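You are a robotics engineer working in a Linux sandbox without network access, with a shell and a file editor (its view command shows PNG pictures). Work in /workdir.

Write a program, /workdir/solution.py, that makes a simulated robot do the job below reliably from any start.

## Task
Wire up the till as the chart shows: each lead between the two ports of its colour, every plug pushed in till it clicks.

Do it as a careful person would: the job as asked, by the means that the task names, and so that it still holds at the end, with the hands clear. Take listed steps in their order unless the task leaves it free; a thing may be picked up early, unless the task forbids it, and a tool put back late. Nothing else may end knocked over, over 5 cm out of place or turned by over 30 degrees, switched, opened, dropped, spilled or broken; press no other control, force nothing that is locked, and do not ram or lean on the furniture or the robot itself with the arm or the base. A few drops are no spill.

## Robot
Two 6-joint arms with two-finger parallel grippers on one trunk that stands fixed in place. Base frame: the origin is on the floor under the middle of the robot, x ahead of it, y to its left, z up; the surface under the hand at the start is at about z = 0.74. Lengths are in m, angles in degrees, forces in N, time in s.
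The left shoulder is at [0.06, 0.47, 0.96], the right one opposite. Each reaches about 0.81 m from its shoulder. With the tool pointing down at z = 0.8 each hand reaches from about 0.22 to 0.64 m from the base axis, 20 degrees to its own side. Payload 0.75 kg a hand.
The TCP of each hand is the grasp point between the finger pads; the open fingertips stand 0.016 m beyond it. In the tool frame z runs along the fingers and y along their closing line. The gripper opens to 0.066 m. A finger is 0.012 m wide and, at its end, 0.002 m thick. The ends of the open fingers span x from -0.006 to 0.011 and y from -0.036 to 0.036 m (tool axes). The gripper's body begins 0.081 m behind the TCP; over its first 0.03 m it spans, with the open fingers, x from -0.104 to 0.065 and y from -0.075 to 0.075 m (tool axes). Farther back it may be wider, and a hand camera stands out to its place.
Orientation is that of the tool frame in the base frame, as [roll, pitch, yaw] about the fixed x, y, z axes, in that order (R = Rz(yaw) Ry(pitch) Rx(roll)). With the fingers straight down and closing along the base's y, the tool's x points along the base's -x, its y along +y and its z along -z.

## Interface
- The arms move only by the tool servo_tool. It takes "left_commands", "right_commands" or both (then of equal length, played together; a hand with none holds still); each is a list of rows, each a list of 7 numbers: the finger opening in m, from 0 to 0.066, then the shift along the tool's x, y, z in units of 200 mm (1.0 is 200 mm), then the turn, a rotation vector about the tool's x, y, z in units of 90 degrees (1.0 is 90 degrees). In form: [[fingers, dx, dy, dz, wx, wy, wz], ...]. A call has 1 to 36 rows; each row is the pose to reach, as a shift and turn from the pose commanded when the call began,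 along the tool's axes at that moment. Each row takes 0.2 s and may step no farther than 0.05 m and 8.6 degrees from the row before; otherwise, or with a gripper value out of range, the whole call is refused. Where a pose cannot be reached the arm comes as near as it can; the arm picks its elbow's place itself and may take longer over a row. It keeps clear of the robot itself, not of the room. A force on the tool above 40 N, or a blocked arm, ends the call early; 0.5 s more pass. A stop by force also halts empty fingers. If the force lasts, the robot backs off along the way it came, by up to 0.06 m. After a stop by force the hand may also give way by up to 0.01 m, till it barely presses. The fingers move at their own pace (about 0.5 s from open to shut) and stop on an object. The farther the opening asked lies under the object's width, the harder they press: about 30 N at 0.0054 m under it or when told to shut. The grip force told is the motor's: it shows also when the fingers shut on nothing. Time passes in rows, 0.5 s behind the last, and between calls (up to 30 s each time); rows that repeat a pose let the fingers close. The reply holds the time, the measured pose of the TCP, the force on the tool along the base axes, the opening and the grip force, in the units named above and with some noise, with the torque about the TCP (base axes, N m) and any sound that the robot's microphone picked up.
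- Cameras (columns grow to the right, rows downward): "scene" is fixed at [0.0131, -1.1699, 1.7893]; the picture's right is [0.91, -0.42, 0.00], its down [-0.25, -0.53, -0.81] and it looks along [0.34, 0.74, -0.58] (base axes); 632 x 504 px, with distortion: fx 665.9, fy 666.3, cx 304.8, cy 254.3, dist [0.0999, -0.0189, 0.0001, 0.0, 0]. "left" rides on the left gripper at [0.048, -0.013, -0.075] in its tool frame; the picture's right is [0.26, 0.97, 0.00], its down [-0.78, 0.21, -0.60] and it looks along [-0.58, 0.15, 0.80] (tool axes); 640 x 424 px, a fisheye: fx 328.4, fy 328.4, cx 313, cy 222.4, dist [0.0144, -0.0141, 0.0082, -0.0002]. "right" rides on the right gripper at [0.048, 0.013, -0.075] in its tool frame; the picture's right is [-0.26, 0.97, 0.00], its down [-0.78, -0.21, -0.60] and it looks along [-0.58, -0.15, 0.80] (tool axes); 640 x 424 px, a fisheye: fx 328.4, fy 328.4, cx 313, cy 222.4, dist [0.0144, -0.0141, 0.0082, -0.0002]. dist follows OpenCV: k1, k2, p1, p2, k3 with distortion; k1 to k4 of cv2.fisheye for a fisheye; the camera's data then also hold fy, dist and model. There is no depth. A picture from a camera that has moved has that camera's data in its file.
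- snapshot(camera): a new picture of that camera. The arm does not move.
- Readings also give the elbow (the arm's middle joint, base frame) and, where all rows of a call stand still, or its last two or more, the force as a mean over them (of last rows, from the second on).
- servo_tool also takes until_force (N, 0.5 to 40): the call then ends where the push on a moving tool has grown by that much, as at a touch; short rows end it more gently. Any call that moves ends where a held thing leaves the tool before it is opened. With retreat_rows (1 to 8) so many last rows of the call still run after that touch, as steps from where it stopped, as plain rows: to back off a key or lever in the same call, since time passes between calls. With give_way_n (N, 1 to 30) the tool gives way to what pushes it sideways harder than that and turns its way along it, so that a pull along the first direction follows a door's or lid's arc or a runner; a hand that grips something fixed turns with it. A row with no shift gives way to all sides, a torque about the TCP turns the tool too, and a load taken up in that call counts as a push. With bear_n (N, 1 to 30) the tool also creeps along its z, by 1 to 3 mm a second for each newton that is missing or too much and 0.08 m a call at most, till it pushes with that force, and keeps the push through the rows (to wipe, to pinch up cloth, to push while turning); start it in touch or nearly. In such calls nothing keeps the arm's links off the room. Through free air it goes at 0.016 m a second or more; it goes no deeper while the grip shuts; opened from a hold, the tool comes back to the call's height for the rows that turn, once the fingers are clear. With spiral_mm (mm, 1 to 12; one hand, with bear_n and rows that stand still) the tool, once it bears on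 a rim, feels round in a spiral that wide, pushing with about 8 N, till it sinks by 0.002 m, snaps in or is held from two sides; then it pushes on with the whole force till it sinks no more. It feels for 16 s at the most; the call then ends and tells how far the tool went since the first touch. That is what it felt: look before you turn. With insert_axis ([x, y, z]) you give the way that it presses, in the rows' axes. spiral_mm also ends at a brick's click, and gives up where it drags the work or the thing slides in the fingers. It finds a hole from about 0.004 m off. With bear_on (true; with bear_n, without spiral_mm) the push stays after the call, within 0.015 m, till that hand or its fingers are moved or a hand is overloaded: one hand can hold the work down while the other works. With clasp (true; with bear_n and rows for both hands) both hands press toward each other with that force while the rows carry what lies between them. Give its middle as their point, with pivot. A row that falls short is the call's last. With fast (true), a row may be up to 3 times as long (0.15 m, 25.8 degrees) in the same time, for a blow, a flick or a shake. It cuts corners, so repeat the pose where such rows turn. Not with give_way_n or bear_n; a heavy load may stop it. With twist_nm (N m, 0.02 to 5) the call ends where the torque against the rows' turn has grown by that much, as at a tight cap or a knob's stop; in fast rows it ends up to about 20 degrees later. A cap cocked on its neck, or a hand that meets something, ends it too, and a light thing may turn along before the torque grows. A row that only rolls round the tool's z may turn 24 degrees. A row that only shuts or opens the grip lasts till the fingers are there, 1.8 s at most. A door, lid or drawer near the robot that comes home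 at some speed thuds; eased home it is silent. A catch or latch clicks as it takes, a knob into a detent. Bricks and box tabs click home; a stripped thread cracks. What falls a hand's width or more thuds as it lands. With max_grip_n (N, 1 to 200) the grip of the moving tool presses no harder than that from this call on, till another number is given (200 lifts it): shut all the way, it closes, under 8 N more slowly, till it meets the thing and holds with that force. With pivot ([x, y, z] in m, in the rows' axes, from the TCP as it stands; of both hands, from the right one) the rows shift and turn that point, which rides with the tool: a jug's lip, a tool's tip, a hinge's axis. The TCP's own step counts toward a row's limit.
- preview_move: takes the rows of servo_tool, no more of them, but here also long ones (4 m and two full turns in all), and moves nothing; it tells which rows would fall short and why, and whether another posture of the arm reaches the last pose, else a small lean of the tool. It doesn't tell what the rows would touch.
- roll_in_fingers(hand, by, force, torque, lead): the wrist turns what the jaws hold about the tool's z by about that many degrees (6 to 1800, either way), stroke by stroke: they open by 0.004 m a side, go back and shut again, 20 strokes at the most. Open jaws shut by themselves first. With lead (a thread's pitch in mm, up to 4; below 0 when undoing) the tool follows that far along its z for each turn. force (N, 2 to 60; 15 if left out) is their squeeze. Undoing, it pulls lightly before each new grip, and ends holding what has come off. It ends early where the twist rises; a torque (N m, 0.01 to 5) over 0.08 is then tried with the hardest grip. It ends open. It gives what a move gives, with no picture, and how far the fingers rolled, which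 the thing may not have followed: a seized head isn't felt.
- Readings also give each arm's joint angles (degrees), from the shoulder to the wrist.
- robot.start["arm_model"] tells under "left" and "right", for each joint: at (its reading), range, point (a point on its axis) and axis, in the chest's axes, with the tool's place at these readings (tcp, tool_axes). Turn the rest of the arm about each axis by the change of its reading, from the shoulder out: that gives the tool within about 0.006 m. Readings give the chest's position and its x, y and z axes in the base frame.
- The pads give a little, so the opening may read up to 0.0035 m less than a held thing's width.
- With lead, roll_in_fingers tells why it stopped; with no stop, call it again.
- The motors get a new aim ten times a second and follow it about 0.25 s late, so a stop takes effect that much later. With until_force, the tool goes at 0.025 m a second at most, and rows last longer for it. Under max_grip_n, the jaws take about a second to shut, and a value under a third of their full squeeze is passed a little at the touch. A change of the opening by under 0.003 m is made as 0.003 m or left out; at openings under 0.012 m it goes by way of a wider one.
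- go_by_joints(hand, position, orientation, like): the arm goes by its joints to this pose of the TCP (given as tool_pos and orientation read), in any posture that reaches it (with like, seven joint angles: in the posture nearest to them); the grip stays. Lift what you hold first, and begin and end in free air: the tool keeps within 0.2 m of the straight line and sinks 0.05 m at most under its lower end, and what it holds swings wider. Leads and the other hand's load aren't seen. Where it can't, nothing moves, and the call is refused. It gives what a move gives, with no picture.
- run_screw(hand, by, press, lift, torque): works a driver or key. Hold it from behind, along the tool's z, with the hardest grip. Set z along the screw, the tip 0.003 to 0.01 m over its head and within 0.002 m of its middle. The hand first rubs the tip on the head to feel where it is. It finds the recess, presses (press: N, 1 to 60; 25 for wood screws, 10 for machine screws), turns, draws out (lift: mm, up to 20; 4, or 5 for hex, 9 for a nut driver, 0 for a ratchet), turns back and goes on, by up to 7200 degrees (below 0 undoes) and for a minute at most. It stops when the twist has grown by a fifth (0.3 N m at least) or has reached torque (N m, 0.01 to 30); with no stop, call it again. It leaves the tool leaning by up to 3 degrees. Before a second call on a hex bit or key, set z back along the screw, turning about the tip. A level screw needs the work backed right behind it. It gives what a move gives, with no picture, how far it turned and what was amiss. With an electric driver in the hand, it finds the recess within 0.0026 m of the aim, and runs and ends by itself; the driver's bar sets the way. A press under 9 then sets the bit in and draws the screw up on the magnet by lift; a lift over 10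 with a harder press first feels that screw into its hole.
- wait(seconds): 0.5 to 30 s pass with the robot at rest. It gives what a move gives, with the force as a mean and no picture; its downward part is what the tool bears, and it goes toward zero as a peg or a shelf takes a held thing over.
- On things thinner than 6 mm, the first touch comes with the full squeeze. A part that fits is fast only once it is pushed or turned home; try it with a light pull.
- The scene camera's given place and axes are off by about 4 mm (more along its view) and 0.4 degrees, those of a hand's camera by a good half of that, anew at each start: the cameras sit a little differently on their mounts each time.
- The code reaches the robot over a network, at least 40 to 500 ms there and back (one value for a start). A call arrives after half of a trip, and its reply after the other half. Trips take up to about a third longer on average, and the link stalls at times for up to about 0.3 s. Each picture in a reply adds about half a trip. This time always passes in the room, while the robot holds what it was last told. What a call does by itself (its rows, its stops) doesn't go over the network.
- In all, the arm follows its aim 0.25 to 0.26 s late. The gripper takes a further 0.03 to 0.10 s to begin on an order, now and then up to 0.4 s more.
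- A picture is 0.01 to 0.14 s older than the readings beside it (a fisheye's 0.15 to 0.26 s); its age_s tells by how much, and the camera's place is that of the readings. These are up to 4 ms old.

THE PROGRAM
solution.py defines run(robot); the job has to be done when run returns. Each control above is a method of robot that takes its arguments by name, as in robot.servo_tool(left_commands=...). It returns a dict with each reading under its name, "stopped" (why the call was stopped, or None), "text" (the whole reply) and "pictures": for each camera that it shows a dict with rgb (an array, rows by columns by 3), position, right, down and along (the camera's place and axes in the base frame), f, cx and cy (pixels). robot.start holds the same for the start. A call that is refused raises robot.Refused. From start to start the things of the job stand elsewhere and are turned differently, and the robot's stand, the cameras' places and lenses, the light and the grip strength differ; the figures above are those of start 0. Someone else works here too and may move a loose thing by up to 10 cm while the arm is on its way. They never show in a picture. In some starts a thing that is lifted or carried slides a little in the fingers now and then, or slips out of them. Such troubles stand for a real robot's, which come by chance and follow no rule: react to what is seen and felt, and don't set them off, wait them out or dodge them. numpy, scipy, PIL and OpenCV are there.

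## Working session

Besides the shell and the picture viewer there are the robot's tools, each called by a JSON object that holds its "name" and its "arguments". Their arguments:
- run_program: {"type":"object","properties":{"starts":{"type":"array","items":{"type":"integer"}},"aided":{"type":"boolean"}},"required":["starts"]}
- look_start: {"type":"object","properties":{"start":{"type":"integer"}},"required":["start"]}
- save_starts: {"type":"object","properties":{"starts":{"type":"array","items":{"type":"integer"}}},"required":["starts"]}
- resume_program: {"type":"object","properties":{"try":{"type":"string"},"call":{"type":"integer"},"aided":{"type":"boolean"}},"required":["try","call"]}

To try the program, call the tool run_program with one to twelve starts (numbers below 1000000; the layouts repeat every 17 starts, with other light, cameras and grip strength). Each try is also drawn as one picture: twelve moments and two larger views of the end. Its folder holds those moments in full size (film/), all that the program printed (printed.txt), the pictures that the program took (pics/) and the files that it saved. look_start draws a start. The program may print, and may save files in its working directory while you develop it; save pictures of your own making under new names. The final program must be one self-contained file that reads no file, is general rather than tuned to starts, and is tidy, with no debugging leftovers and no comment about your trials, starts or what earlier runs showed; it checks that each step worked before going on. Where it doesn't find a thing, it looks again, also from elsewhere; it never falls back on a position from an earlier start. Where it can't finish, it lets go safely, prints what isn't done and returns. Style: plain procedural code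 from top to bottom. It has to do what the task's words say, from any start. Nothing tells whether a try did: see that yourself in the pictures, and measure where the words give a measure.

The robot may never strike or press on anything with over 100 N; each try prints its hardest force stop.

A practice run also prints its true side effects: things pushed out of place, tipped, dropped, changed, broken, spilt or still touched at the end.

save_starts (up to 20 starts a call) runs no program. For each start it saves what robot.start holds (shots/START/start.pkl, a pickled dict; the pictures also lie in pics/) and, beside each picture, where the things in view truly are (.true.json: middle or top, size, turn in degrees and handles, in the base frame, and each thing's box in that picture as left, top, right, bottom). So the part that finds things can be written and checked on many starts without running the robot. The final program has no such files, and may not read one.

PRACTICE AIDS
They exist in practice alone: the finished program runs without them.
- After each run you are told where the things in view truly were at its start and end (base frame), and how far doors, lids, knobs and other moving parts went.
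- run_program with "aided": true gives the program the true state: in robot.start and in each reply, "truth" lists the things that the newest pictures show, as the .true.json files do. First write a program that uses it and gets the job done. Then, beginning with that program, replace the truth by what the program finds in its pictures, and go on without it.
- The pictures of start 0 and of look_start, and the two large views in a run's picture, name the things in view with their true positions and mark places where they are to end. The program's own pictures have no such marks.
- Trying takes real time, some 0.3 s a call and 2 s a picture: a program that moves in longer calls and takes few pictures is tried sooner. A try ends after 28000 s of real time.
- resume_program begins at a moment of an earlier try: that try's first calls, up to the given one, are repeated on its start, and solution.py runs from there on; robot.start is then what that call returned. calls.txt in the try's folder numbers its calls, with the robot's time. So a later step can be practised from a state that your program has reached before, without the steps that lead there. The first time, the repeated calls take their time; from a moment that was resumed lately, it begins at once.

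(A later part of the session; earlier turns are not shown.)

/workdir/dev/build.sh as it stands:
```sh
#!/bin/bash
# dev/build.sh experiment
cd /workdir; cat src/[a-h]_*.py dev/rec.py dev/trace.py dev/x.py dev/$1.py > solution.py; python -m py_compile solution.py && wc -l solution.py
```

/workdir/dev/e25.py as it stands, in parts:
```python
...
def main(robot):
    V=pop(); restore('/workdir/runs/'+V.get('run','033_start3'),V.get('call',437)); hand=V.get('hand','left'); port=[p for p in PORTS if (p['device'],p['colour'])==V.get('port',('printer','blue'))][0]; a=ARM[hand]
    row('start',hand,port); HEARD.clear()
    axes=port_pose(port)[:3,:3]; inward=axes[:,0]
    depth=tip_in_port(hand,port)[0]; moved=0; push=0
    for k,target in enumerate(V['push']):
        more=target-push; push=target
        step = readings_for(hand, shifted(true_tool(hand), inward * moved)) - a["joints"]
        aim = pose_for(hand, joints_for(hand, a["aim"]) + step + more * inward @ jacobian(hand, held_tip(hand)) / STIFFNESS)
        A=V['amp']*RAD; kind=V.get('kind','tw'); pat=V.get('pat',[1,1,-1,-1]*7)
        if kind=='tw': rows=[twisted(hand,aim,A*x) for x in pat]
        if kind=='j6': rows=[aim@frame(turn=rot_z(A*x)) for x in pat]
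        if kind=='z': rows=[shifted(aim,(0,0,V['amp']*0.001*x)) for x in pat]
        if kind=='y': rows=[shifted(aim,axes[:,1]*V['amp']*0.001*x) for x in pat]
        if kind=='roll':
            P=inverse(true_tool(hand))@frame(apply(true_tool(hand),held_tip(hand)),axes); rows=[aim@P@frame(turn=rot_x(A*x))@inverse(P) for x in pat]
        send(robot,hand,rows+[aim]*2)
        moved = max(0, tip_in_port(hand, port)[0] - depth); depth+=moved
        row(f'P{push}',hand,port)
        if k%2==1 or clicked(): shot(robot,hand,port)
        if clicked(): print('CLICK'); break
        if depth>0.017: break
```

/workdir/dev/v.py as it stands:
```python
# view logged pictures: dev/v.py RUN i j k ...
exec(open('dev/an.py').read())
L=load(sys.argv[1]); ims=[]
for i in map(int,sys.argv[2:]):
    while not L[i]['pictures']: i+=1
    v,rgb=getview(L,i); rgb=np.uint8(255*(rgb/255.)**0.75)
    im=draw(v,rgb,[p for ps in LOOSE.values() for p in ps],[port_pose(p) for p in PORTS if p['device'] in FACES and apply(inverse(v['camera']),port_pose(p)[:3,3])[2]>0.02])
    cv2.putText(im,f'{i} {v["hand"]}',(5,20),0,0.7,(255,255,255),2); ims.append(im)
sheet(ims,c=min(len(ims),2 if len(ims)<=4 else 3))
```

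{"name": "resume_program", "arguments": {"try": "033_start3", "call": 437, "aided": true}}

```text
start 3: the program ran to its end; ended at 1053 s after 33 calls; force stops 0; side effects: till blue lead a is still touched; picture: runs/036_start3/film.png
truly, at the start (base frame, m): yellow lead middle [0.423, 0.2, 0.743]; yellow plug middle [0.371, 0.068, 0.746], turned 158.0 degrees; yellow plug middle [0.416, 0.05, 0.746], turned 158.0 degrees; red lead middle [0.299, 0.12, 0.743]; red plug middle [0.28, -0.024, 0.746], turned -178.0 degrees; red plug middle [0.328, -0.022, 0.746], turned -178.0 degrees; blue lead middle [0.264, -0.337, 0.743]; blue plug middle [0.281, -0.194, 0.746], turned -16.0 degrees; blue plug middle [0.327, -0.207, 0.746], turned -16.0 degrees; green lead middle [0.377, -0.237, 0.743]; green plug middle [0.304, -0.111, 0.746], turned 18.0 degrees; green plug middle [0.35, -0.096, 0.746], turned 18.0 degrees; till computer middle [0.599, -0.146, 0.868], turned -88.0 degrees; receipt printer middle [0.562, 0.084, 0.807], turned -90.0 degrees; cash drawer middle [0.6, 0.324, 0.785], turned -88.0 degrees
truly, at the end (base frame, m): yellow lead middle [0.315, 0.158, 0.76]; yellow plug middle [0.459, 0.134, 0.785], turned -91.0 degrees; yellow plug middle [0.447, 0.232, 0.785], turned -86.0 degrees; red lead middle [0.342, -0.039, 0.759]; red plug middle [0.483, -0.149, 0.784], turned -90.0 degrees; red plug middle [0.458, 0.084, 0.785], turned -89.0 degrees; blue lead middle [0.331, -0.036, 0.759]; blue plug middle [0.458, 0.034, 0.784], turned -90.0 degrees; blue plug middle [0.48, -0.079, 0.784], turned -91.0 degrees; green lead middle [0.361, -0.301, 0.758]; green plug middle [0.508, -0.334, 0.784], turned -93.0 degrees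; receipt printer middle [0.564, 0.084, 0.807], turned -90.0 degrees; till computer middle [0.599, -0.146, 0.868], turned -88.0 degrees; cash drawer middle [0.6, 0.324, 0.785], turned -88.0 degrees; counter scale middle [0.622, -0.393, 0.788], turned -92.0 degrees
VARIANT amp=5,push=[3,3,3,3,5,5,5,5,5,5,7,7,7,7]
start [1.8 0.5 0.2] dq [ 0.03 -0.8   0.73 -0.11 -0.39  0.14] F [-12.  16.   3.] 0.016
P3 [3.8 0.4 0.3] dq [ 0.39 -0.35  0.11  0.13  0.12  0.48] F [-9. 10.  3.] 0.016
P3 [ 5.1  0.  -0.3] dq [ 0.42 -0.18 -0.17  0.38  0.35  0.87] F [-8.  6.  4.] 0.016
          TRUE depth 3.5 y 1.0 z 0.785 plug yaw 1.0 tilt 89 dev [0.562, 0.084] 0.0
P3 [ 5.3  0.  -0.7] dq [ 0.53 -0.28  0.11  0.3   0.22  1.07] F [-8.  6.  6.] 0.016
P3 [ 5.5  0.  -1.1] dq [ 0.52 -0.17 -0.08  0.36  0.47  0.45] F [-12.  14.   0.] 0.016
          TRUE depth 3.5 y 1.0 z 0.785 plug yaw 0.0 tilt 90 dev [0.563, 0.084] 0.0
P5 [ 6.8 -0.4 -1.6] dq [ 0.76 -0.02  0.    0.46  0.08  1.25] F [-3. -4.  5.] 0.016
P5 [ 7.6 -1.  -2.3] dq [ 0.81  0.11 -0.14  0.53  0.22  0.51] F [-9.  4.  3.] 0.016
          TRUE depth 4.5 y 0.0 z 0.784 plug yaw 0.0 tilt 92 dev [0.563, 0.084] 0.0
P5 [ 8.3 -0.7 -2.3] dq [ 0.8   0.05 -0.03  0.52  0.15  0.71] F [-8.  5.  0.] 0.016
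P5 [ 9.3 -0.6 -2. ] dq [ 0.78  0.07 -0.13  0.52  0.27  0.57] F [-6.  1.  3.] 0.016
          TRUE depth 5.5 y 0.0 z 0.784 plug yaw 0.0 tilt 93 dev [0.563, 0.084] 0.0
P5 [10.2 -0.5 -2.1] dq [ 0.8  -0.    0.06  0.37  0.11  0.45] F [-10.   9.   2.] 0.016
P5 [11.8 -0.4 -1.9] dq [0.72 0.01 0.01 0.42 0.06 0.42] F [-6.  2.  2.] 0.016
          TRUE depth 6.5 y 0.0 z 0.784 plug yaw -1.0 tilt 94 dev [0.563, 0.084] 0.0
P7 [14.2 -0.6 -1.1] dq [ 1.    0.01  0.09  0.52 -0.12  1.39] F [-3. -6.  4.] 0.016
P7 [17.  -0.3 -0.4] dq [ 0.94 -0.06  0.1   0.54 -0.06  1.11] F [-2. -7.  4.] 0.016
          TRUE depth 7.5 y 0.0 z 0.783 plug yaw 0.0 tilt 95 dev [0.564, 0.084] 0.0
   [31] !! stopped=None heard=snap []
P7 [18.7 -0.5 -0.2] dq [ 1.03 -0.09  0.07  0.59  0.17  0.97] F [-9.  4.  4.] 0.016
          TRUE depth 8.5 y 0.0 z 0.784 plug yaw 0.0 tilt 93 dev [0.564, 0.084] 0.0
CLICK
```

{"name": "resume_program", "arguments": {"try": "033_start3", "call": 437, "aided": true}}

```text
start 3: the program ran to its end; ended at 985 s after 13 calls; force stops 0; side effects: till blue lead a is still touched; picture: runs/037_start3/film.png
truly, at the start (base frame, m): yellow lead middle [0.423, 0.2, 0.743]; yellow plug middle [0.371, 0.068, 0.746], turned 158.0 degrees; yellow plug middle [0.416, 0.05, 0.746], turned 158.0 degrees; red lead middle [0.299, 0.12, 0.743]; red plug middle [0.28, -0.024, 0.746], turned -178.0 degrees; red plug middle [0.328, -0.022, 0.746], turned -178.0 degrees; blue lead middle [0.264, -0.337, 0.743]; blue plug middle [0.281, -0.194, 0.746], turned -16.0 degrees; blue plug middle [0.327, -0.207, 0.746], turned -16.0 degrees; green lead middle [0.377, -0.237, 0.743]; green plug middle [0.304, -0.111, 0.746], turned 18.0 degrees; green plug middle [0.35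, -0.096, 0.746], turned 18.0 degrees; till computer middle [0.599, -0.146, 0.868], turned -88.0 degrees; receipt printer middle [0.562, 0.084, 0.807], turned -90.0 degrees; cash drawer middle [0.6, 0.324, 0.785], turned -88.0 degrees
truly, at the end (base frame, m): yellow lead middle [0.315, 0.158, 0.76]; yellow plug middle [0.459, 0.135, 0.785], turned -91.0 degrees; yellow plug middle [0.447, 0.232, 0.785], turned -86.0 degrees; red lead middle [0.342, -0.039, 0.759]; red plug middle [0.483, -0.149, 0.784], turned -89.0 degrees; red plug middle [0.458, 0.084, 0.784], turned -89.0 degrees; blue lead middle [0.33, -0.037, 0.759]; blue plug middle [0.456, 0.034, 0.784], turned -91.0 degrees; blue plug middle [0.48, -0.079, 0.784], turned -90.0 degrees; green lead middle [0.361, -0.301, 0.758]; green plug middle [0.508, -0.334, 0.784], turned -93.0 degrees; receipt printer middle [0.564, 0.084, 0.807], turned -90.0 degrees; till computer middle [0.599, -0.146, 0.868], turned -88.0 degrees; cash drawer middle [0.6, 0.324, 0.785], turned -88.0 degrees; counter scale middle [0.622, -0.393, 0.788], turned -92.0 degrees
VARIANT amp=8,push=[3,3,3,3,5,5,5,5,5,5,7,7,7,7],pat=[0.5,1,0,-1,-0.5,0]*5
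start [1.8 0.5 0.2] dq [ 0.03 -0.8   0.73 -0.11 -0.39  0.14] F [-12.  16.   3.] 0.016
P3 [ 3.8  0.4 -0.3] dq [ 0.35 -0.25  0.01  0.28  0.12  0.72] F [-7.  6.  4.] 0.016
P3 [ 4.6  0.4 -1.1] dq [ 0.44 -0.18 -0.05  0.44  0.31  0.98] F [-10.   9.   5.] 0.016
          TRUE depth 3.5 y 0.0 z 0.785 plug yaw 0.0 tilt 90 dev [0.562, 0.085] 0.0
P3 [ 5.7  0.1 -1.9] dq [ 0.44  0.01 -0.25  0.38  0.44  0.36] F [-13.  13.   3.] 0.016
P3 [ 7.4  0.  -2. ] dq [ 0.43 -0.01 -0.12  0.15  0.17  0.54] F [-5.  1.  4.] 0.016
          TRUE depth 3.5 y 1.0 z 0.783 plug yaw 0.0 tilt 94 dev [0.563, 0.084] 0.0
P5 [ 9.   0.  -1.6] dq [ 0.67 -0.04  0.    0.54  0.19  0.2 ] F [-9.  5.  3.] 0.016
P5 [10.9  0.1 -0.8] dq [ 0.67 -0.1   0.01  0.47  0.15  0.77] F [-5.  1.  4.] 0.016
          TRUE depth 4.5 y 1.0 z 0.783 plug yaw 0.0 tilt 94 dev [0.563, 0.084] 0.0
P5 [13.  -0.3 -0.1] dq [ 0.65 -0.08 -0.24  0.66  0.39  0.56] F [-10.   7.   3.] 0.016
P5 [15.1 -0.5  0.2] dq [ 0.67 -0.06 -0.34  0.68  0.46  0.54] F [-7.  2.  5.] 0.016
          TRUE depth 5.5 y 0.0 z 0.783 plug yaw 0.0 tilt 94 dev [0.564, 0.084] 0.0
P5 [17.7  0.1  0.7] dq [ 0.64 -0.1  -0.31  0.51  0.54  0.42] F [-13.  13.   3.] 0.016
```

```bash
cd /workdir && cat > dev/queue.txt <<'EOF'
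amp=3.8,push=[3,5,5,5,5,5,6,6,6,6,7,7,7,7,7,7],pat=[1,1,-1,-1]*8
amp=3.95,push=[3,5,5,5,5,5,6,6,6,6,7,7,7,7,7,7],pat=[1,-1]*16
amp=4,kind='j6',push=[3,5,5,5,5,5,6,6,6,6,7,7,7,7,7,7],pat=[0.99,0.99,-0.99,-0.99]*8
EOF
sed -i 's/if k%2==1 or clicked()/if k%3==2 or clicked()/; s/if depth>0.017: break/if depth>0.02: break/' dev/e25.py; dev/build.sh e25
```

```text
1525 solution.py
```

{"name": "resume_program", "arguments": {"try": "033_start3", "call": 437, "aided": true}}

```text
start 3: the program ran to its end; ended at 1041 s after 21 calls; force stops 0; side effects: till blue lead a is still touched; picture: runs/038_start3/film.png
truly, at the start (base frame, m): yellow lead middle [0.423, 0.2, 0.743]; yellow plug middle [0.371, 0.068, 0.746], turned 158.0 degrees; yellow plug middle [0.416, 0.05, 0.746], turned 158.0 degrees; red lead middle [0.299, 0.12, 0.743]; red plug middle [0.28, -0.024, 0.746], turned -178.0 degrees; red plug middle [0.328, -0.022, 0.746], turned -178.0 degrees; blue lead middle [0.264, -0.337, 0.743]; blue plug middle [0.281, -0.194, 0.746], turned -16.0 degrees; blue plug middle [0.327, -0.207, 0.746], turned -16.0 degrees; green lead middle [0.377, -0.237, 0.743]; green plug middle [0.304, -0.111, 0.746], turned 18.0 degrees; green plug middle [0.35, -0.096, 0.746], turned 18.0 degrees; till computer middle [0.599, -0.146, 0.868], turned -88.0 degrees; receipt printer middle [0.562, 0.084, 0.807], turned -90.0 degrees; cash drawer middle [0.6, 0.324, 0.785], turned -88.0 degrees
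truly, at the end (base frame, m): yellow lead middle [0.314, 0.156, 0.76]; yellow plug middle [0.459, 0.131, 0.785], turned -90.0 degrees; yellow plug middle [0.447, 0.232, 0.785], turned -86.0 degrees; red lead middle [0.342, -0.04, 0.759]; red plug middle [0.483, -0.149, 0.784], turned -90.0 degrees; red plug middle [0.459, 0.08, 0.784], turned -88.0 degrees; blue lead middle [0.33, -0.037, 0.76]; blue plug middle [0.457, 0.031, 0.784], turned -91.0 degrees; blue plug middle [0.48, -0.079, 0.784], turned -91.0 degrees; green lead middle [0.361, -0.301, 0.758]; green plug middle [0.508, -0.334, 0.784], turned -93.0 degrees; receipt printer middle [0.565, 0.083, 0.807], turned -89.0 degrees; till computer middle [0.599, -0.146, 0.868], turned -88.0 degrees; cash drawer middle [0.6, 0.324, 0.785], turned -88.0 degrees; counter scale middle [0.622, -0.393, 0.788], turned -92.0 degrees
VARIANT amp=3.8,push=[3,5,5,5,5,5,6,6,6,6,7,7,7,7,7,7],pat=[1,1,-1,-1]*8
start [1.8 0.5 0.2] dq [ 0.03 -0.8   0.73 -0.11 -0.39  0.14] F [-12.  16.   3.] 0.016
P3 [3.6 0.4 0.2] dq [ 0.37 -0.25 -0.16  0.38  0.44  0.25] F [-5.  4.  2.] 0.016
P5 [ 4.7  0.2 -0. ] dq [ 0.69 -0.22 -0.02  0.74  0.4   0.67] F [-10.   6.   5.] 0.016
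P5 [ 6.2 -0.2 -0.1] dq [ 0.73 -0.18 -0.    0.52  0.22  1.13] F [-7.  1.  4.] 0.016
          TRUE depth 3.5 y 0.0 z 0.786 plug yaw 0.0 tilt 89 dev [0.563, 0.084] 0.0
P5 [ 6.8 -1.2 -0.3] dq [ 0.81 -0.02 -0.36  0.76  0.57  0.72] F [-12.   9.   5.] 0.016
P5 [ 7.2 -1.2 -0.5] dq [ 0.88 -0.15  0.01  0.47  0.23  0.85] F [-8.  2.  4.] 0.016
P5 [ 7.3 -1.3 -0.6] dq [ 0.83 -0.14 -0.06  0.75  0.3   0.52] F [-10.   5.   4.] 0.016
          TRUE depth 4.5 y 0.0 z 0.785 plug yaw 0.0 tilt 89 dev [0.563, 0.084] 0.0
P6 [ 7.7 -1.2 -0.7] dq [ 0.99 -0.08 -0.02  0.7   0.32  0.56] F [-12.   6.   4.] 0.016
P6 [ 8.2 -1.6 -0.7] dq [ 1.    0.01 -0.2   0.73  0.39  0.71] F [-8.  4.  3.] 0.016
P6 [ 8.6 -2.  -1.3] dq [ 0.98  0.04 -0.19  0.87  0.3  -0.03] F [-13.   8.   2.] 0.016
          TRUE depth 3.6 y 0.9 z 0.785 plug yaw 0.0 tilt 90 dev [0.564, 0.084] 1.0
P6 [ 9.  -2.3 -1.5] dq [ 1.02  0.1  -0.21  0.75  0.23  0.28] F [-9.  2.  3.] 0.016
P7 [10.1 -3.4 -1.2] dq [ 1.22  0.24 -0.39  0.71  0.17  0.57] F [-7. -2.  4.] 0.016
P7 [10.2 -3.5 -1.3] dq [ 1.23  0.09 -0.09  0.84 -0.04  0.45] F [-7. -3.  4.] 0.016
          TRUE depth 5.6 y -0.1 z 0.785 plug yaw -1.0 tilt 91 dev [0.564, 0.083] 1.0
P7 [10.3 -3.4 -1.4] dq [ 1.21  0.11 -0.17  0.97  0.06  0.62] F [-7. -3.  2.] 0.016
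P7 [10.9 -3.5 -1.5] dq [ 1.24  0.16 -0.16  0.69 -0.02  0.46] F [-8. -1.  1.] 0.016
P7 [11.1 -3.5 -1.4] dq [ 1.22  0.09 -0.07  0.82 -0.05 -0.18] F [-13.   8.  -1.] 0.016
          TRUE depth 5.6 y -0.1 z 0.784 plug yaw -1.0 tilt 91 dev [0.565, 0.083] 1.0
P7 [11.4 -3.8 -1.8] dq [ 1.23  0.17 -0.15  0.84 -0.08  0.18] F [-6. -3.  3.] 0.016
```

{"name": "resume_program", "arguments": {"try": "033_start3", "call": 437, "aided": true}}

```text
start 3: the program ran to its end; ended at 1042 s after 21 calls; force stops 0; side effects: till blue lead a is still touched; picture: runs/039_start3/film.png
truly, at the start (base frame, m): yellow lead middle [0.423, 0.2, 0.743]; yellow plug middle [0.371, 0.068, 0.746], turned 158.0 degrees; yellow plug middle [0.416, 0.05, 0.746], turned 158.0 degrees; red lead middle [0.299, 0.12, 0.743]; red plug middle [0.28, -0.024, 0.746], turned -178.0 degrees; red plug middle [0.328, -0.022, 0.746], turned -178.0 degrees; blue lead middle [0.264, -0.337, 0.743]; blue plug middle [0.281, -0.194, 0.746], turned -16.0 degrees; blue plug middle [0.327, -0.207, 0.746], turned -16.0 degrees; green lead middle [0.377, -0.237, 0.743]; green plug middle [0.304, -0.111, 0.746], turned 18.0 degrees; green plug middle [0.35, -0.096, 0.746], turned 18.0 degrees; till computer middle [0.599, -0.146, 0.868], turned -88.0 degrees; receipt printer middle [0.562, 0.084, 0.807], turned -90.0 degrees; cash drawer middle [0.6, 0.324, 0.785], turned -88.0 degrees
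truly, at the end (base frame, m): yellow lead middle [0.314, 0.157, 0.76]; yellow plug middle [0.459, 0.132, 0.785], turned -90.0 degrees; yellow plug middle [0.447, 0.232, 0.785], turned -86.0 degrees; red lead middle [0.342, -0.04, 0.758]; red plug middle [0.483, -0.149, 0.784], turned -90.0 degrees; red plug middle [0.458, 0.081, 0.784], turned -88.0 degrees; blue lead middle [0.33, -0.04, 0.76]; blue plug middle [0.456, 0.032, 0.784], turned -91.0 degrees; blue plug middle [0.48, -0.079, 0.784], turned -91.0 degrees; green lead middle [0.361, -0.301, 0.758]; green plug middle [0.508, -0.334, 0.784], turned -93.0 degrees; receipt printer middle [0.564, 0.083, 0.807], turned -89.0 degrees; till computer middle [0.599, -0.146, 0.868], turned -88.0 degrees; cash drawer middle [0.6, 0.324, 0.785], turned -88.0 degrees; counter scale middle [0.622, -0.393, 0.788], turned -92.0 degrees
VARIANT amp=3.95,push=[3,5,5,5,5,5,6,6,6,6,7,7,7,7,7,7],pat=[1,-1]*16
start [1.8 0.5 0.2] dq [ 0.03 -0.8   0.73 -0.11 -0.39  0.14] F [-12.  16.   3.] 0.016
P3 [ 3.7  0.1 -0. ] dq [ 0.38 -0.25 -0.06  0.29  0.21  0.53] F [-4.  1.  5.] 0.016
P5 [ 4.5 -0.2 -0.1] dq [ 0.74 -0.2  -0.04  0.73  0.42  0.72] F [-8.  3.  5.] 0.016
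P5 [ 5.6 -0.2  0. ] dq [ 0.79 -0.19 -0.02  0.46  0.37  1.03] F [-8.  3.  4.] 0.016
          TRUE depth 2.5 y 0.0 z 0.786 plug yaw 0.0 tilt 89 dev [0.563, 0.084] 0.0
P5 [ 6.  -0.6 -0.3] dq [ 0.85 -0.22  0.12  0.43  0.26  0.59] F [-14.  12.   3.] 0.016
P5 [ 6.3 -0.7 -0.3] dq [ 0.81 -0.23  0.1   0.61  0.21  0.89] F [-9.  4.  4.] 0.016
P5 [ 6.4 -0.6 -0.5] dq [ 0.86 -0.19  0.06  0.51  0.4   0.26] F [-14.  13.   2.] 0.016
          TRUE depth 4.5 y 0.0 z 0.785 plug yaw 0.0 tilt 89 dev [0.563, 0.084] 0.0
P6 [ 6.9 -1.2 -0.3] dq [ 1.01 -0.05 -0.17  0.68  0.53  0.55] F [-12.   9.   2.] 0.016
P6 [ 7.3 -1.5 -0.6] dq [ 0.99  0.06 -0.37  0.84  0.62  0.59] F [-4. -3.  5.] 0.016
P6 [ 7.8 -1.3 -0.9] dq [ 0.99 -0.04 -0.06  0.69  0.34  0.38] F [-10.   4.   3.] 0.016
          TRUE depth 5.5 y -1.0 z 0.785 plug yaw 0.0 tilt 90 dev [0.563, 0.084] 0.0
P6 [ 8.  -1.3 -1.2] dq [ 1.04 -0.06  0.07  0.53  0.21  0.56] F [-10.   3.   2.] 0.016
P7 [ 8.7 -1.9 -1.5] dq [ 1.14  0.15 -0.22  0.84  0.32  0.62] F [-8.  2.  5.] 0.016
P7 [ 9.  -2.1 -1.5] dq [ 1.18  0.13 -0.19  0.83  0.32  0.68] F [-11.   5.   1.] 0.016
          TRUE depth 4.6 y 0.9 z 0.785 plug yaw 0.0 tilt 91 dev [0.564, 0.084] 1.0
P7 [ 9.1 -2.1 -1.6] dq [ 1.11  0.09 -0.16  1.1   0.33 -0.39] F [-16.  12.   1.] 0.016
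P7 [ 9.6 -2.7 -1.5] dq [ 1.21  0.17 -0.21  0.74  0.21  0.58] F [-10.   3.   4.] 0.016
P7 [ 9.9 -2.8 -1.6] dq [ 1.18  0.13 -0.16  0.89  0.15  0.28] F [-8.  2.  3.] 0.016
          TRUE depth 4.6 y 0.9 z 0.784 plug yaw -1.0 tilt 91 dev [0.564, 0.083] 1.0
P7 [10.1 -2.7 -1.6] dq [ 1.2   0.13 -0.16  0.85  0.23  0.04] F [-15.   9.   1.] 0.016
```

{"name": "resume_program", "arguments": {"try": "033_start3", "call": 437, "aided": true}}

```text
start 3: the program ran to its end; ended at 1019 s after 18 calls; force stops 0; side effects: till blue lead a is still touched; picture: runs/040_start3/film.png
truly, at the start (base frame, m): yellow lead middle [0.423, 0.2, 0.743]; yellow plug middle [0.371, 0.068, 0.746], turned 158.0 degrees; yellow plug middle [0.416, 0.05, 0.746], turned 158.0 degrees; red lead middle [0.299, 0.12, 0.743]; red plug middle [0.28, -0.024, 0.746], turned -178.0 degrees; red plug middle [0.328, -0.022, 0.746], turned -178.0 degrees; blue lead middle [0.264, -0.337, 0.743]; blue plug middle [0.281, -0.194, 0.746], turned -16.0 degrees; blue plug middle [0.327, -0.207, 0.746], turned -16.0 degrees; green lead middle [0.377, -0.237, 0.743]; green plug middle [0.304, -0.111, 0.746], turned 18.0 degrees; green plug middle [0.35, -0.096, 0.746], turned 18.0 degrees; till computer middle [0.599, -0.146, 0.868], turned -88.0 degrees; receipt printer middle [0.562, 0.084, 0.807], turned -90.0 degrees; cash drawer middle [0.6, 0.324, 0.785], turned -88.0 degrees
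truly, at the end (base frame, m): yellow lead middle [0.315, 0.158, 0.76]; yellow plug middle [0.459, 0.134, 0.785], turned -91.0 degrees; yellow plug middle [0.447, 0.232, 0.785], turned -86.0 degrees; red lead middle [0.342, -0.04, 0.759]; red plug middle [0.483, -0.149, 0.784], turned -90.0 degrees; red plug middle [0.459, 0.083, 0.785], turned -88.0 degrees; blue lead middle [0.331, -0.036, 0.759]; blue plug middle [0.458, 0.034, 0.784], turned -91.0 degrees; blue plug middle [0.48, -0.079, 0.784], turned -91.0 degrees; green lead middle [0.361, -0.301, 0.758]; green plug middle [0.508, -0.334, 0.784], turned -93.0 degrees; receipt printer middle [0.565, 0.084, 0.807], turned -90.0 degrees; till computer middle [0.599, -0.146, 0.868], turned -88.0 degrees; cash drawer middle [0.6, 0.324, 0.785], turned -88.0 degrees; counter scale middle [0.622, -0.393, 0.788], turned -92.0 degrees
VARIANT amp=4,kind='j6',push=[3,5,5,5,5,5,6,6,6,6,7,7,7,7,7,7],pat=[0.99,0.99,-0.99,-0.99]*8
start [1.8 0.5 0.2] dq [ 0.03 -0.8   0.73 -0.11 -0.39  0.14] F [-12.  16.   3.] 0.016
P3 [3.9 0.5 0.2] dq [ 0.34 -0.3   0.    0.27  0.22  0.14] F [-6.  6.  2.] 0.016
P5 [5.1 0.1 0. ] dq [ 0.75 -0.13 -0.17  0.54  0.61  0.55] F [-13.  11.   3.] 0.016
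P5 [ 6.1  0.  -0.2] dq [ 0.75 -0.18 -0.02  0.58  0.38  0.92] F [-5. -1.  6.] 0.016
          TRUE depth 3.5 y 0.0 z 0.785 plug yaw 0.0 tilt 89 dev [0.563, 0.084] 0.0
P5 [ 7.4 -1.3 -0.7] dq [ 0.78  0.02 -0.31  0.65  0.37  0.6 ] F [-11.   8.   4.] 0.016
P5 [ 7.8 -1.7 -1.1] dq [ 0.85 -0.04 -0.11  0.63  0.19  0.54] F [-7.  2.  2.] 0.016
P5 [ 7.9 -1.3 -1.8] dq [ 0.82 -0.07  0.05  0.69  0.14  0.15] F [-11.   6.   2.] 0.016
          TRUE depth 5.5 y 0.0 z 0.784 plug yaw -1.0 tilt 91 dev [0.563, 0.084] 0.0
P6 [ 8.2 -1.  -2. ] dq [ 0.97  0.11 -0.17  0.74  0.43  0.34] F [-11.   7.   1.] 0.016
P6 [ 8.8 -0.8 -2.6] dq [ 0.98  0.14 -0.05  0.59  0.23  0.67] F [-10.   7.   1.] 0.016
P6 [10.  -1.1 -2.6] dq [ 0.89  0.21 -0.25  0.75  0.36 -0.46] F [-14.  11.  -2.] 0.016
          TRUE depth 5.5 y 0.0 z 0.784 plug yaw -1.0 tilt 93 dev [0.564, 0.084] 0.0
P6 [10.9 -0.7 -3. ] dq [ 0.92  0.24 -0.22  0.73  0.33  0.79] F [-2. -7.  2.] 0.016
P7 [12.7 -1.6 -2.6] dq [ 1.05  0.34 -0.31  0.68  0.22  0.13] F [-10.   4.   2.] 0.016
P7 [13.4 -1.2 -2.5] dq [ 1.1   0.25 -0.23  0.85  0.41  0.52] F [-6. -2.  3.] 0.016
          TRUE depth 6.6 y 1.9 z 0.784 plug yaw 0.0 tilt 93 dev [0.565, 0.084] 1.0
   [17] !! stopped=None heard=snap []
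P7 [14.6 -0.5 -1.9] dq [ 1.03  0.18 -0.22  0.88  0.46  0.69] F [-6.  0.  2.] 0.016
          TRUE depth 7.5 y 0.0 z 0.784 plug yaw -1.0 tilt 93 dev [0.565, 0.084] 0.0
CLICK
```

```bash
cd /workdir; sed -n '/^\[317\]/,/^\[386\]/p' runs/033_start7/printed.txt | grep -v check_ | cut -c1-220; python dev/v.py 033_start7 385 387 389 391
```

```text
[317]    PRESS till blue right 1.9(1/4) 2.6(3/-5) 2.9(5/-1) ~5.0(-2/-1) ~5.7(0/-1) ~6.1(2/-1) ~7.5(2/-1) ~8.7(1/-2) [ 8.7 -0.1 -0.1] [ -2. -11.  -1.] 9 => True
          TRUE depth 8.0 y 0.2 z 0.786 plug yaw 4.0 tilt 88 dev [0.592, -0.145] 3.0
[323]    plug_in -> True
[323] t=782.2 pick blue [235.3 -55.3 744.8] [10.3 -0.  86.3] right t35 l20 a-4 s8 -> printer 1.7
[325]    sight -> blue [235.3 -53.2 745.3] [ 6.2 -0.7 85.6] rim 0.057 [([0.239, -0.052, 0.746], -5.0, 90), ([0.472, -0.081, 0.786], -87.0, 88)]
[327]    sight -> blue [235.5 -53.6 745.5] [ 3.2 -1.8 84.9] rim 0.068 [([0.239, -0.052, 0.746], -5.0, 90), ([0.472, -0.081, 0.786], -87.0, 88)]
Trying again: the fingers did not shut on the blue plug alone.
[336] t=809.7 search red
[344] t=839.2 pick red [226.7   9.7 744.9] [ -7.2   0.3 -72.5] right t10 l-10 a-4 s14 -> till 1.9
[346]    sight -> red [227.6   9.6 746. ] [ -2.8   0.7 -72.1] rim 0.082 [([0.229, 0.014, 0.746], -161.0, 90), ([0.448, 0.078, 0.786], -92.0, 88)]
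[348]    sight -> red [227.7  10.2 746.9] [  0.9   0.9 -71.8] rim 0.080 [([0.229, 0.014, 0.746], -161.0, 90), ([0.448, 0.078, 0.786], -92.0, 88)]
[353]    pick -> [-1.4  0.7 11. ] tilt 9.7 side False firm True w 0.0118
[353] t=854.6 plug_in right till red room 25
[370]    TOUCH till red right 2.4,0.2,-0.4(1.3) => None
   [377] !! stopped=None heard=snap []
[377]    PRESS till red right 2.5(3/2) 3.5(-3/0) 4.0(-4/4) ~6.2(-7/-3) ~7.8(-5/-1) ~9.5(-10/2) ~10.9(-8/-6) [10.9 -0.2 -0.4] [-6. -8. -3.] 8 => True
          TRUE depth 8.8 y 0.1 z 0.786 plug yaw 3.0 tilt 89 dev [0.592, -0.145] 3.0
[383]    plug_in -> True
[383] t=914.1 pick blue [234.7 -62.8 746.3] [ 0.8 -2.4 92.3] right t35 l20 a-9 s8 -> printer 2.6
Trying again: the blue plug is not where it was.
[385] t=921.8 search blue
[387]    MOVED printer blue [460.9  21.2 785.9] [ 0.   0.  -2.7] -> [468.2  21.5 782.1] [-0.1  0.  -1. ]
Trying again: no loose blue plug was found.
[436] t=1089.5 search blue
Trying again: no loose blue plug was found.
[486] t=1248.2 search blue
Trying again: no loose blue plug was found.
[538] t=1417.5 search blue
Trying again: no loose blue plug was found.
[590] t=1587.9 search blue
Trying again: no loose blue plug was found.
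[642] t=1757.6 search blue
Trying again: no loose blue plug was found.
[694] t=1926.2 search blue
Trying again: no loose blue plug was found.
[746] t=2095.2 search blue
Trying again: no loose blue plug was found.
[798] t=2264.4 search blue
Trying again: no loose blue plug was found.
[850] t=2432.7 search blue
Trying again: no loose blue plug was found.
[902] t=2601.8 search blue
Trying again: no loose blue plug was found.
[954] t=2772.4 search blue
Trying again: no loose blue plug was found.
[1006] t=2942.1 search blue
Trying again: no loose blue plug was found.
[1058] t=3111.3 search blue
Trying again: no loose blue plug was found.
Traceback (most recent call last):
  File "solution.py", line 1416, in run
    try: main(Rec(robot))
         ~~~~^^^^^^^^^^^^
  File "solution.py", line 1503, in main
    def main(robot): job(robot)
                     ~~~^^^^^^^
  File "solution.py", line 1382, in job
    wire_up(robot)
    ~~~~~~~^^^^^^^
  File "solution.py", line 1368, in wire_up
    plug, grip = next_plug(robot, rounds)
                 ~~~~~~~~~^^^^^^^^^^^^^^^
  File "solution.py", line 1501, in next_plug
    if BUDGET[0]<0: raise SystemError('budget')
                    ^^^^^^^^^^^^^^^^^^^^^^^^^^^
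SystemError: budget
```

View /workdir/out/a.png

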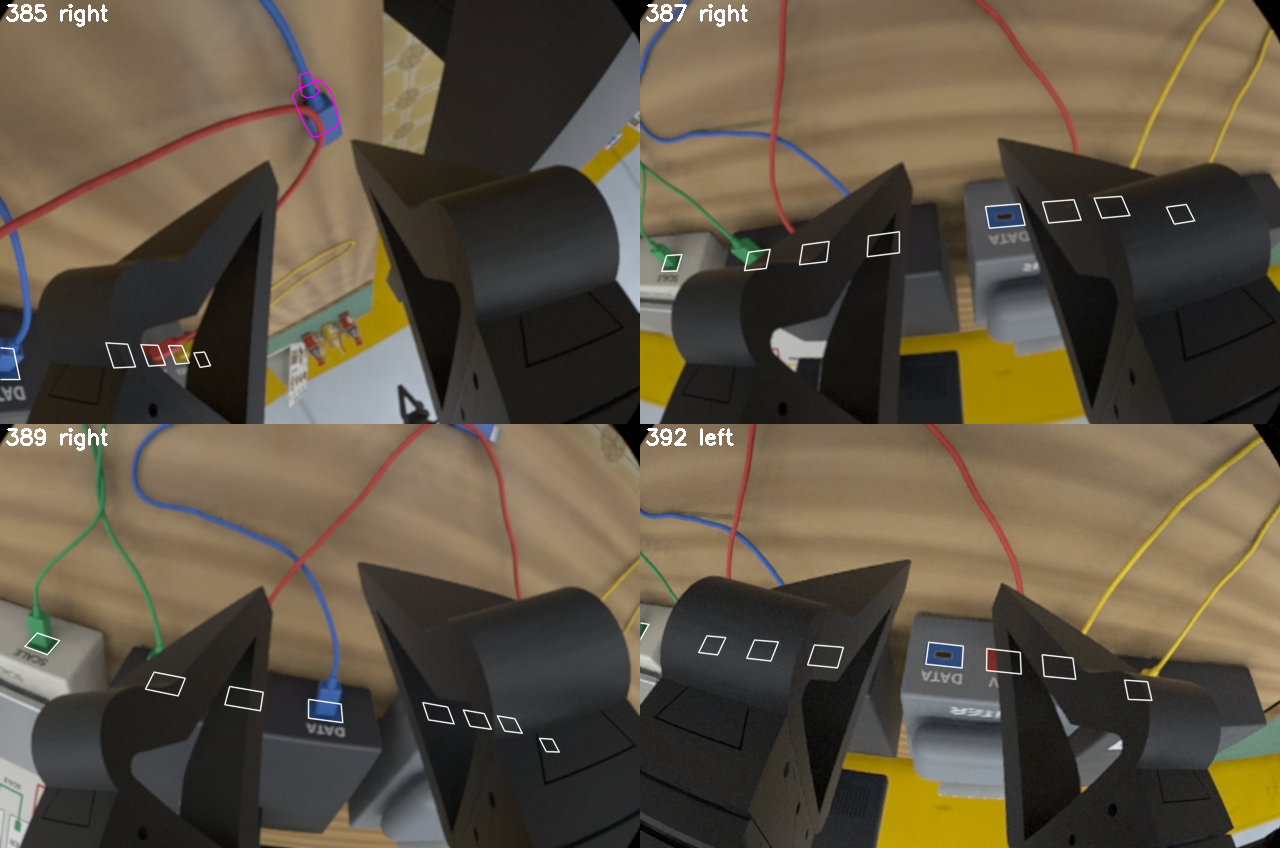

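```bash
cd /workdir && cat > dev/queue.txt <<'EOF'
amp=10,kind='z',push=[3,5,5,5,5,5,6,6,6,7,7,7],pat=[1,1,1,-1,-1,-1]*5
amp=5.5,kind='j6',push=[3,5,5,5,5,5,6,6,6,6,7,7,7,7,7,7],pat=[0.4,1,-0.4,-1]*8
amp=9,kind='y',push=[3,5,5,5,5,5,6,6,6,7,7,7],pat=[1,1,1,-1,-1,-1]*5
EOF
```

```text
(no output)
```

{"name": "resume_program", "arguments": {"try": "033_start3", "call": 437, "aided": true}}

```text
start 3: the program ran to its end; ended at 1006 s after 16 calls; force stops 0; side effects: till blue lead a is still touched; picture: runs/041_start3/film.png
truly, at the start (base frame, m): yellow lead middle [0.423, 0.2, 0.743]; yellow plug middle [0.371, 0.068, 0.746], turned 158.0 degrees; yellow plug middle [0.416, 0.05, 0.746], turned 158.0 degrees; red lead middle [0.299, 0.12, 0.743]; red plug middle [0.28, -0.024, 0.746], turned -178.0 degrees; red plug middle [0.328, -0.022, 0.746], turned -178.0 degrees; blue lead middle [0.264, -0.337, 0.743]; blue plug middle [0.281, -0.194, 0.746], turned -16.0 degrees; blue plug middle [0.327, -0.207, 0.746], turned -16.0 degrees; green lead middle [0.377, -0.237, 0.743]; green plug middle [0.304, -0.111, 0.746], turned 18.0 degrees; green plug middle [0.35, -0.096, 0.746], turned 18.0 degrees; till computer middle [0.599, -0.146, 0.868], turned -88.0 degrees; receipt printer middle [0.562, 0.084, 0.807], turned -90.0 degrees; cash drawer middle [0.6, 0.324, 0.785], turned -88.0 degrees
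truly, at the end (base frame, m): yellow lead middle [0.316, 0.159, 0.76]; yellow plug middle [0.464, 0.133, 0.785], turned -90.0 degrees; yellow plug middle [0.447, 0.232, 0.785], turned -86.0 degrees; red lead middle [0.345, -0.04, 0.759]; red plug middle [0.483, -0.149, 0.784], turned -90.0 degrees; red plug middle [0.464, 0.082, 0.785], turned -87.0 degrees; blue lead middle [0.333, -0.041, 0.757]; blue plug middle [0.46, 0.034, 0.78], turned -92.0 degrees; blue plug middle [0.48, -0.08, 0.784], turned -88.0 degrees; green lead middle [0.361, -0.301, 0.758]; green plug middle [0.508, -0.334, 0.784], turned -93.0 degrees; receipt printer middle [0.57, 0.085, 0.807], turned -88.0 degrees; till computer middle [0.599, -0.146, 0.868], turned -88.0 degrees; cash drawer middle [0.6, 0.324, 0.785], turned -88.0 degrees; counter scale middle [0.622, -0.393, 0.788], turned -92.0 degrees
VARIANT amp=10,kind='z',push=[3,5,5,5,5,5,6,6,6,7,7,7],pat=[1,1,1,-1,-1,-1]*5
start [1.8 0.5 0.2] dq [ 0.03 -0.8   0.73 -0.11 -0.39  0.14] F [-12.  16.   3.] 0.016
P3 [ 4.2  0.4 -1.1] dq [ 0.43 -0.15  0.11 -0.21 -0.04  0.51] F [-7.  6.  3.] 0.016
P5 [ 5.5  0.4 -4.5] dq [ 0.7   0.43 -0.4   0.59  0.54  0.31] F [-16.  16.   2.] 0.016
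P5 [ 6.7 -0.2 -4.6] dq [ 0.71  0.42 -0.37  0.64  0.39  0.2 ] F [-1. -6.  2.] 0.016
          TRUE depth 3.5 y 0.0 z 0.782 plug yaw 0.0 tilt 96 dev [0.563, 0.084] 0.0
P5 [ 7.8 -0.4 -5.1] dq [ 0.75  0.44 -0.25  0.51  0.18  0.45] F [-9.  4.  2.] 0.016
P5 [ 8.5 -0.3 -6.1] dq [ 0.77  0.4   0.05  0.42 -0.06 -0.13] F [-0. -6. -1.] 0.016
P5 [ 8.2  0.4 -6.3] dq [0.76 0.31 0.18 0.61 0.02 0.12] F [-4. -2.  2.] 0.016
          TRUE depth 3.5 y 0.0 z 0.781 plug yaw -1.0 tilt 100 dev [0.564, 0.085] 0.0
P6 [ 8.7  0.5 -6.4] dq [ 0.85  0.47 -0.08  0.86  0.29  0.12] F [-15.  12.   0.] 0.016
P6 [ 9.2  0.8 -6.4] dq [ 0.88  0.65 -0.44  0.79  0.7   0.5 ] F [-15.  12.   2.] 0.016
P6 [10.   0.4 -6.6] dq [ 0.88  0.69 -0.43  0.68  0.56  0.22] F [-5. -0. -0.] 0.016
          TRUE depth 3.5 y 0.0 z 0.781 plug yaw -1.0 tilt 100 dev [0.565, 0.085] 0.0
P7 [11.8 -0.4 -7.9] dq [ 1.04  0.71  0.11  0.24 -0.42  0.27] F [  3. -12.  -3.] 0.016
P7 [13.8 -1.3 -7.9] dq [ 1.05  0.91 -0.31  0.44 -0.19  0.27] F [-1. -9. -0.] 0.016
P7 [16.4 -1.  -7. ] dq [ 0.96  0.8  -0.28  0.51 -0.2   0.21] F [ 0. -8.  0.] 0.016
          TRUE depth 2.8 y 2.9 z 0.78 plug yaw -2.0 tilt 101 dev [0.57, 0.085] 2.0
```

{"name": "resume_program", "arguments": {"try": "033_start3", "call": 437, "aided": true}}

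```text
start 3: the program ran to its end; ended at 1003 s after 15 calls; force stops 0; side effects: till blue lead a is still touched; picture: runs/042_start3/film.png
truly, at the start (base frame, m): yellow lead middle [0.423, 0.2, 0.743]; yellow plug middle [0.371, 0.068, 0.746], turned 158.0 degrees; yellow plug middle [0.416, 0.05, 0.746], turned 158.0 degrees; red lead middle [0.299, 0.12, 0.743]; red plug middle [0.28, -0.024, 0.746], turned -178.0 degrees; red plug middle [0.328, -0.022, 0.746], turned -178.0 degrees; blue lead middle [0.264, -0.337, 0.743]; blue plug middle [0.281, -0.194, 0.746], turned -16.0 degrees; blue plug middle [0.327, -0.207, 0.746], turned -16.0 degrees; green lead middle [0.377, -0.237, 0.743]; green plug middle [0.304, -0.111, 0.746], turned 18.0 degrees; green plug middle [0.35, -0.096, 0.746], turned 18.0 degrees; till computer middle [0.599, -0.146, 0.868], turned -88.0 degrees; receipt printer middle [0.562, 0.084, 0.807], turned -90.0 degrees; cash drawer middle [0.6, 0.324, 0.785], turned -88.0 degrees
truly, at the end (base frame, m): yellow lead middle [0.314, 0.157, 0.76]; yellow plug middle [0.459, 0.134, 0.785], turned -91.0 degrees; yellow plug middle [0.447, 0.232, 0.785], turned -86.0 degrees; red lead middle [0.342, -0.039, 0.759]; red plug middle [0.483, -0.149, 0.784], turned -90.0 degrees; red plug middle [0.458, 0.083, 0.785], turned -89.0 degrees; blue lead middle [0.331, -0.037, 0.759]; blue plug middle [0.457, 0.034, 0.784], turned -91.0 degrees; blue plug middle [0.48, -0.079, 0.784], turned -90.0 degrees; green lead middle [0.361, -0.301, 0.758]; green plug middle [0.508, -0.334, 0.784], turned -93.0 degrees; receipt printer middle [0.564, 0.084, 0.807], turned -90.0 degrees; till computer middle [0.599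, -0.146, 0.868], turned -88.0 degrees; cash drawer middle [0.6, 0.324, 0.785], turned -88.0 degrees; counter scale middle [0.622, -0.393, 0.788], turned -92.0 degrees
VARIANT amp=5.5,kind='j6',push=[3,5,5,5,5,5,6,6,6,6,7,7,7,7,7,7],pat=[0.4,1,-0.4,-1]*8
start [1.8 0.5 0.2] dq [ 0.03 -0.8   0.73 -0.11 -0.39  0.14] F [-12.  16.   3.] 0.016
P3 [ 4.   0.5 -0.3] dq [ 0.34 -0.22 -0.06  0.24  0.23  0.26] F [-7.  6.  3.] 0.016
P5 [ 5.5 -0.2 -0.5] dq [ 0.7  -0.11 -0.08  0.63  0.27  0.84] F [-5. -2.  5.] 0.016
P5 [ 6.7 -0.7 -0.8] dq [ 0.77 -0.12  0.01  0.49  0.14  0.94] F [-4. -4.  5.] 0.016
          TRUE depth 3.5 y 0.0 z 0.785 plug yaw 0.0 tilt 90 dev [0.563, 0.084] 0.0
P5 [ 7.1 -1.1 -1.3] dq [ 0.84 -0.05 -0.04  0.58  0.2   0.77] F [-9.  4.  3.] 0.016
P5 [ 7.4 -1.1 -1.8] dq [ 0.79 -0.03 -0.03  0.71  0.16  0.56] F [-10.   5.   3.] 0.016
P5 [ 7.6 -0.7 -2.6] dq [ 0.8  -0.    0.09  0.63  0.09  0.57] F [-10.   8.   2.] 0.016
          TRUE depth 4.5 y 0.0 z 0.784 plug yaw 0.0 tilt 92 dev [0.563, 0.084] 0.0
P6 [ 8.1 -0.4 -2.8] dq [ 0.92  0.2  -0.2   0.79  0.51  0.11] F [-12.  10.   1.] 0.016
P6 [10.  -0.8 -2.6] dq [ 0.84  0.22 -0.22  0.7   0.15  0.63] F [-4. -2.  3.] 0.016
P6 [11.  -0.6 -2.5] dq [ 0.9   0.16 -0.17  0.71  0.39 -0.05] F [-11.   6.   2.] 0.016
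          TRUE depth 6.5 y 0.0 z 0.784 plug yaw -1.0 tilt 93 dev [0.564, 0.084] 0.0
P6 [12.7 -0.4 -2.6] dq [ 0.88  0.2  -0.12  0.48  0.19  0.46] F [-10.   5.   1.] 0.016
   [14] !! stopped=None heard=snap []
P7 [14.7 -1.  -1.6] dq [ 1.    0.16 -0.17  0.72  0.19  0.41] F [-9.  4.  1.] 0.016
          TRUE depth 7.5 y 0.0 z 0.784 plug yaw -1.0 tilt 93 dev [0.564, 0.084] 0.0
CLICK
```

{"name": "resume_program", "arguments": {"try": "033_start3", "call": 437, "aided": true}}

```text
start 3: the program ran to its end; ended at 970 s after 9 calls; force stops 0; side effects: till blue lead a is still touched; picture: runs/043_start3/film.png
truly, at the start (base frame, m): yellow lead middle [0.423, 0.2, 0.743]; yellow plug middle [0.371, 0.068, 0.746], turned 158.0 degrees; yellow plug middle [0.416, 0.05, 0.746], turned 158.0 degrees; red lead middle [0.299, 0.12, 0.743]; red plug middle [0.28, -0.024, 0.746], turned -178.0 degrees; red plug middle [0.328, -0.022, 0.746], turned -178.0 degrees; blue lead middle [0.264, -0.337, 0.743]; blue plug middle [0.281, -0.194, 0.746], turned -16.0 degrees; blue plug middle [0.327, -0.207, 0.746], turned -16.0 degrees; green lead middle [0.377, -0.237, 0.743]; green plug middle [0.304, -0.111, 0.746], turned 18.0 degrees; green plug middle [0.35, -0.096, 0.746], turned 18.0 degrees; till computer middle [0.599, -0.146, 0.868], turned -88.0 degrees; receipt printer middle [0.562, 0.084, 0.807], turned -90.0 degrees; cash drawer middle [0.6, 0.324, 0.785], turned -88.0 degrees
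truly, at the end (base frame, m): yellow lead middle [0.32, 0.151, 0.76]; yellow plug middle [0.47, 0.118, 0.785], turned -84.0 degrees; yellow plug middle [0.447, 0.232, 0.785], turned -86.0 degrees; red lead middle [0.348, -0.043, 0.758]; red plug middle [0.483, -0.149, 0.784], turned -89.0 degrees; red plug middle [0.474, 0.068, 0.785], turned -86.0 degrees; blue lead middle [0.337, -0.035, 0.756]; blue plug middle [0.47, 0.036, 0.78], turned -91.0 degrees; blue plug middle [0.48, -0.079, 0.784], turned -89.0 degrees; green lead middle [0.361, -0.301, 0.758]; green plug middle [0.508, -0.334, 0.784], turned -93.0 degrees; receipt printer middle [0.58, 0.08, 0.807], turned -83.0 degrees; till computer middle [0.599, -0.146, 0.868], turned -88.0 degrees; cash drawer middle [0.6, 0.324, 0.785], turned -88.0 degrees; counter scale middle [0.622, -0.393, 0.788], turned -92.0 degrees
VARIANT amp=9,kind='y',push=[3,5,5,5,5,5,6,6,6,7,7,7],pat=[1,1,1,-1,-1,-1]*5
start [1.8 0.5 0.2] dq [ 0.03 -0.8   0.73 -0.11 -0.39  0.14] F [-12.  16.   3.] 0.016
P3 [ 4.9 -0.9 -4.6] dq [ 0.49  0.62 -0.68 -0.33  0.2   0.46] F [  7. -14.   4.] 0.016
P5 [ 8.4 -4.  -6.8] dq [ 0.81  1.38 -1.68  0.42  0.56 -0.33] F [  6. -16.   2.] 0.016
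P5 [ 9.8 -3.3 -7. ] dq [ 0.9   0.9  -0.67  0.3  -0.05 -0.37] F [  9. -20.  -2.] 0.016
          TRUE depth 2.8 y 1.9 z 0.78 plug yaw -3.0 tilt 101 dev [0.566, 0.083] 2.0
P5 [12.5 -3.3 -8.6] dq [ 0.84  1.35 -1.21  0.25  0.19 -0.24] F [  8. -18.   0.] 0.016
P5 [16.   2.5 -6. ] dq [ 0.43  0.55 -0.25  0.33  0.3  -0.25] F [  7. -13.  -2.] 0.016
P5 [19.9  2.6 -7.5] dq [ 0.41  0.7  -0.23  0.28  0.13 -0.19] F [  7. -12.  -0.] 0.016
          TRUE depth 0.1 y 15.8 z 0.78 plug yaw -1.0 tilt 105 dev [0.576, 0.081] 5.0
P6 [24.5  1.1 -8.6] dq [ 0.55  1.13 -0.78  0.5   0.21 -0.13] F [  7. -14.  -2.] 0.016
```

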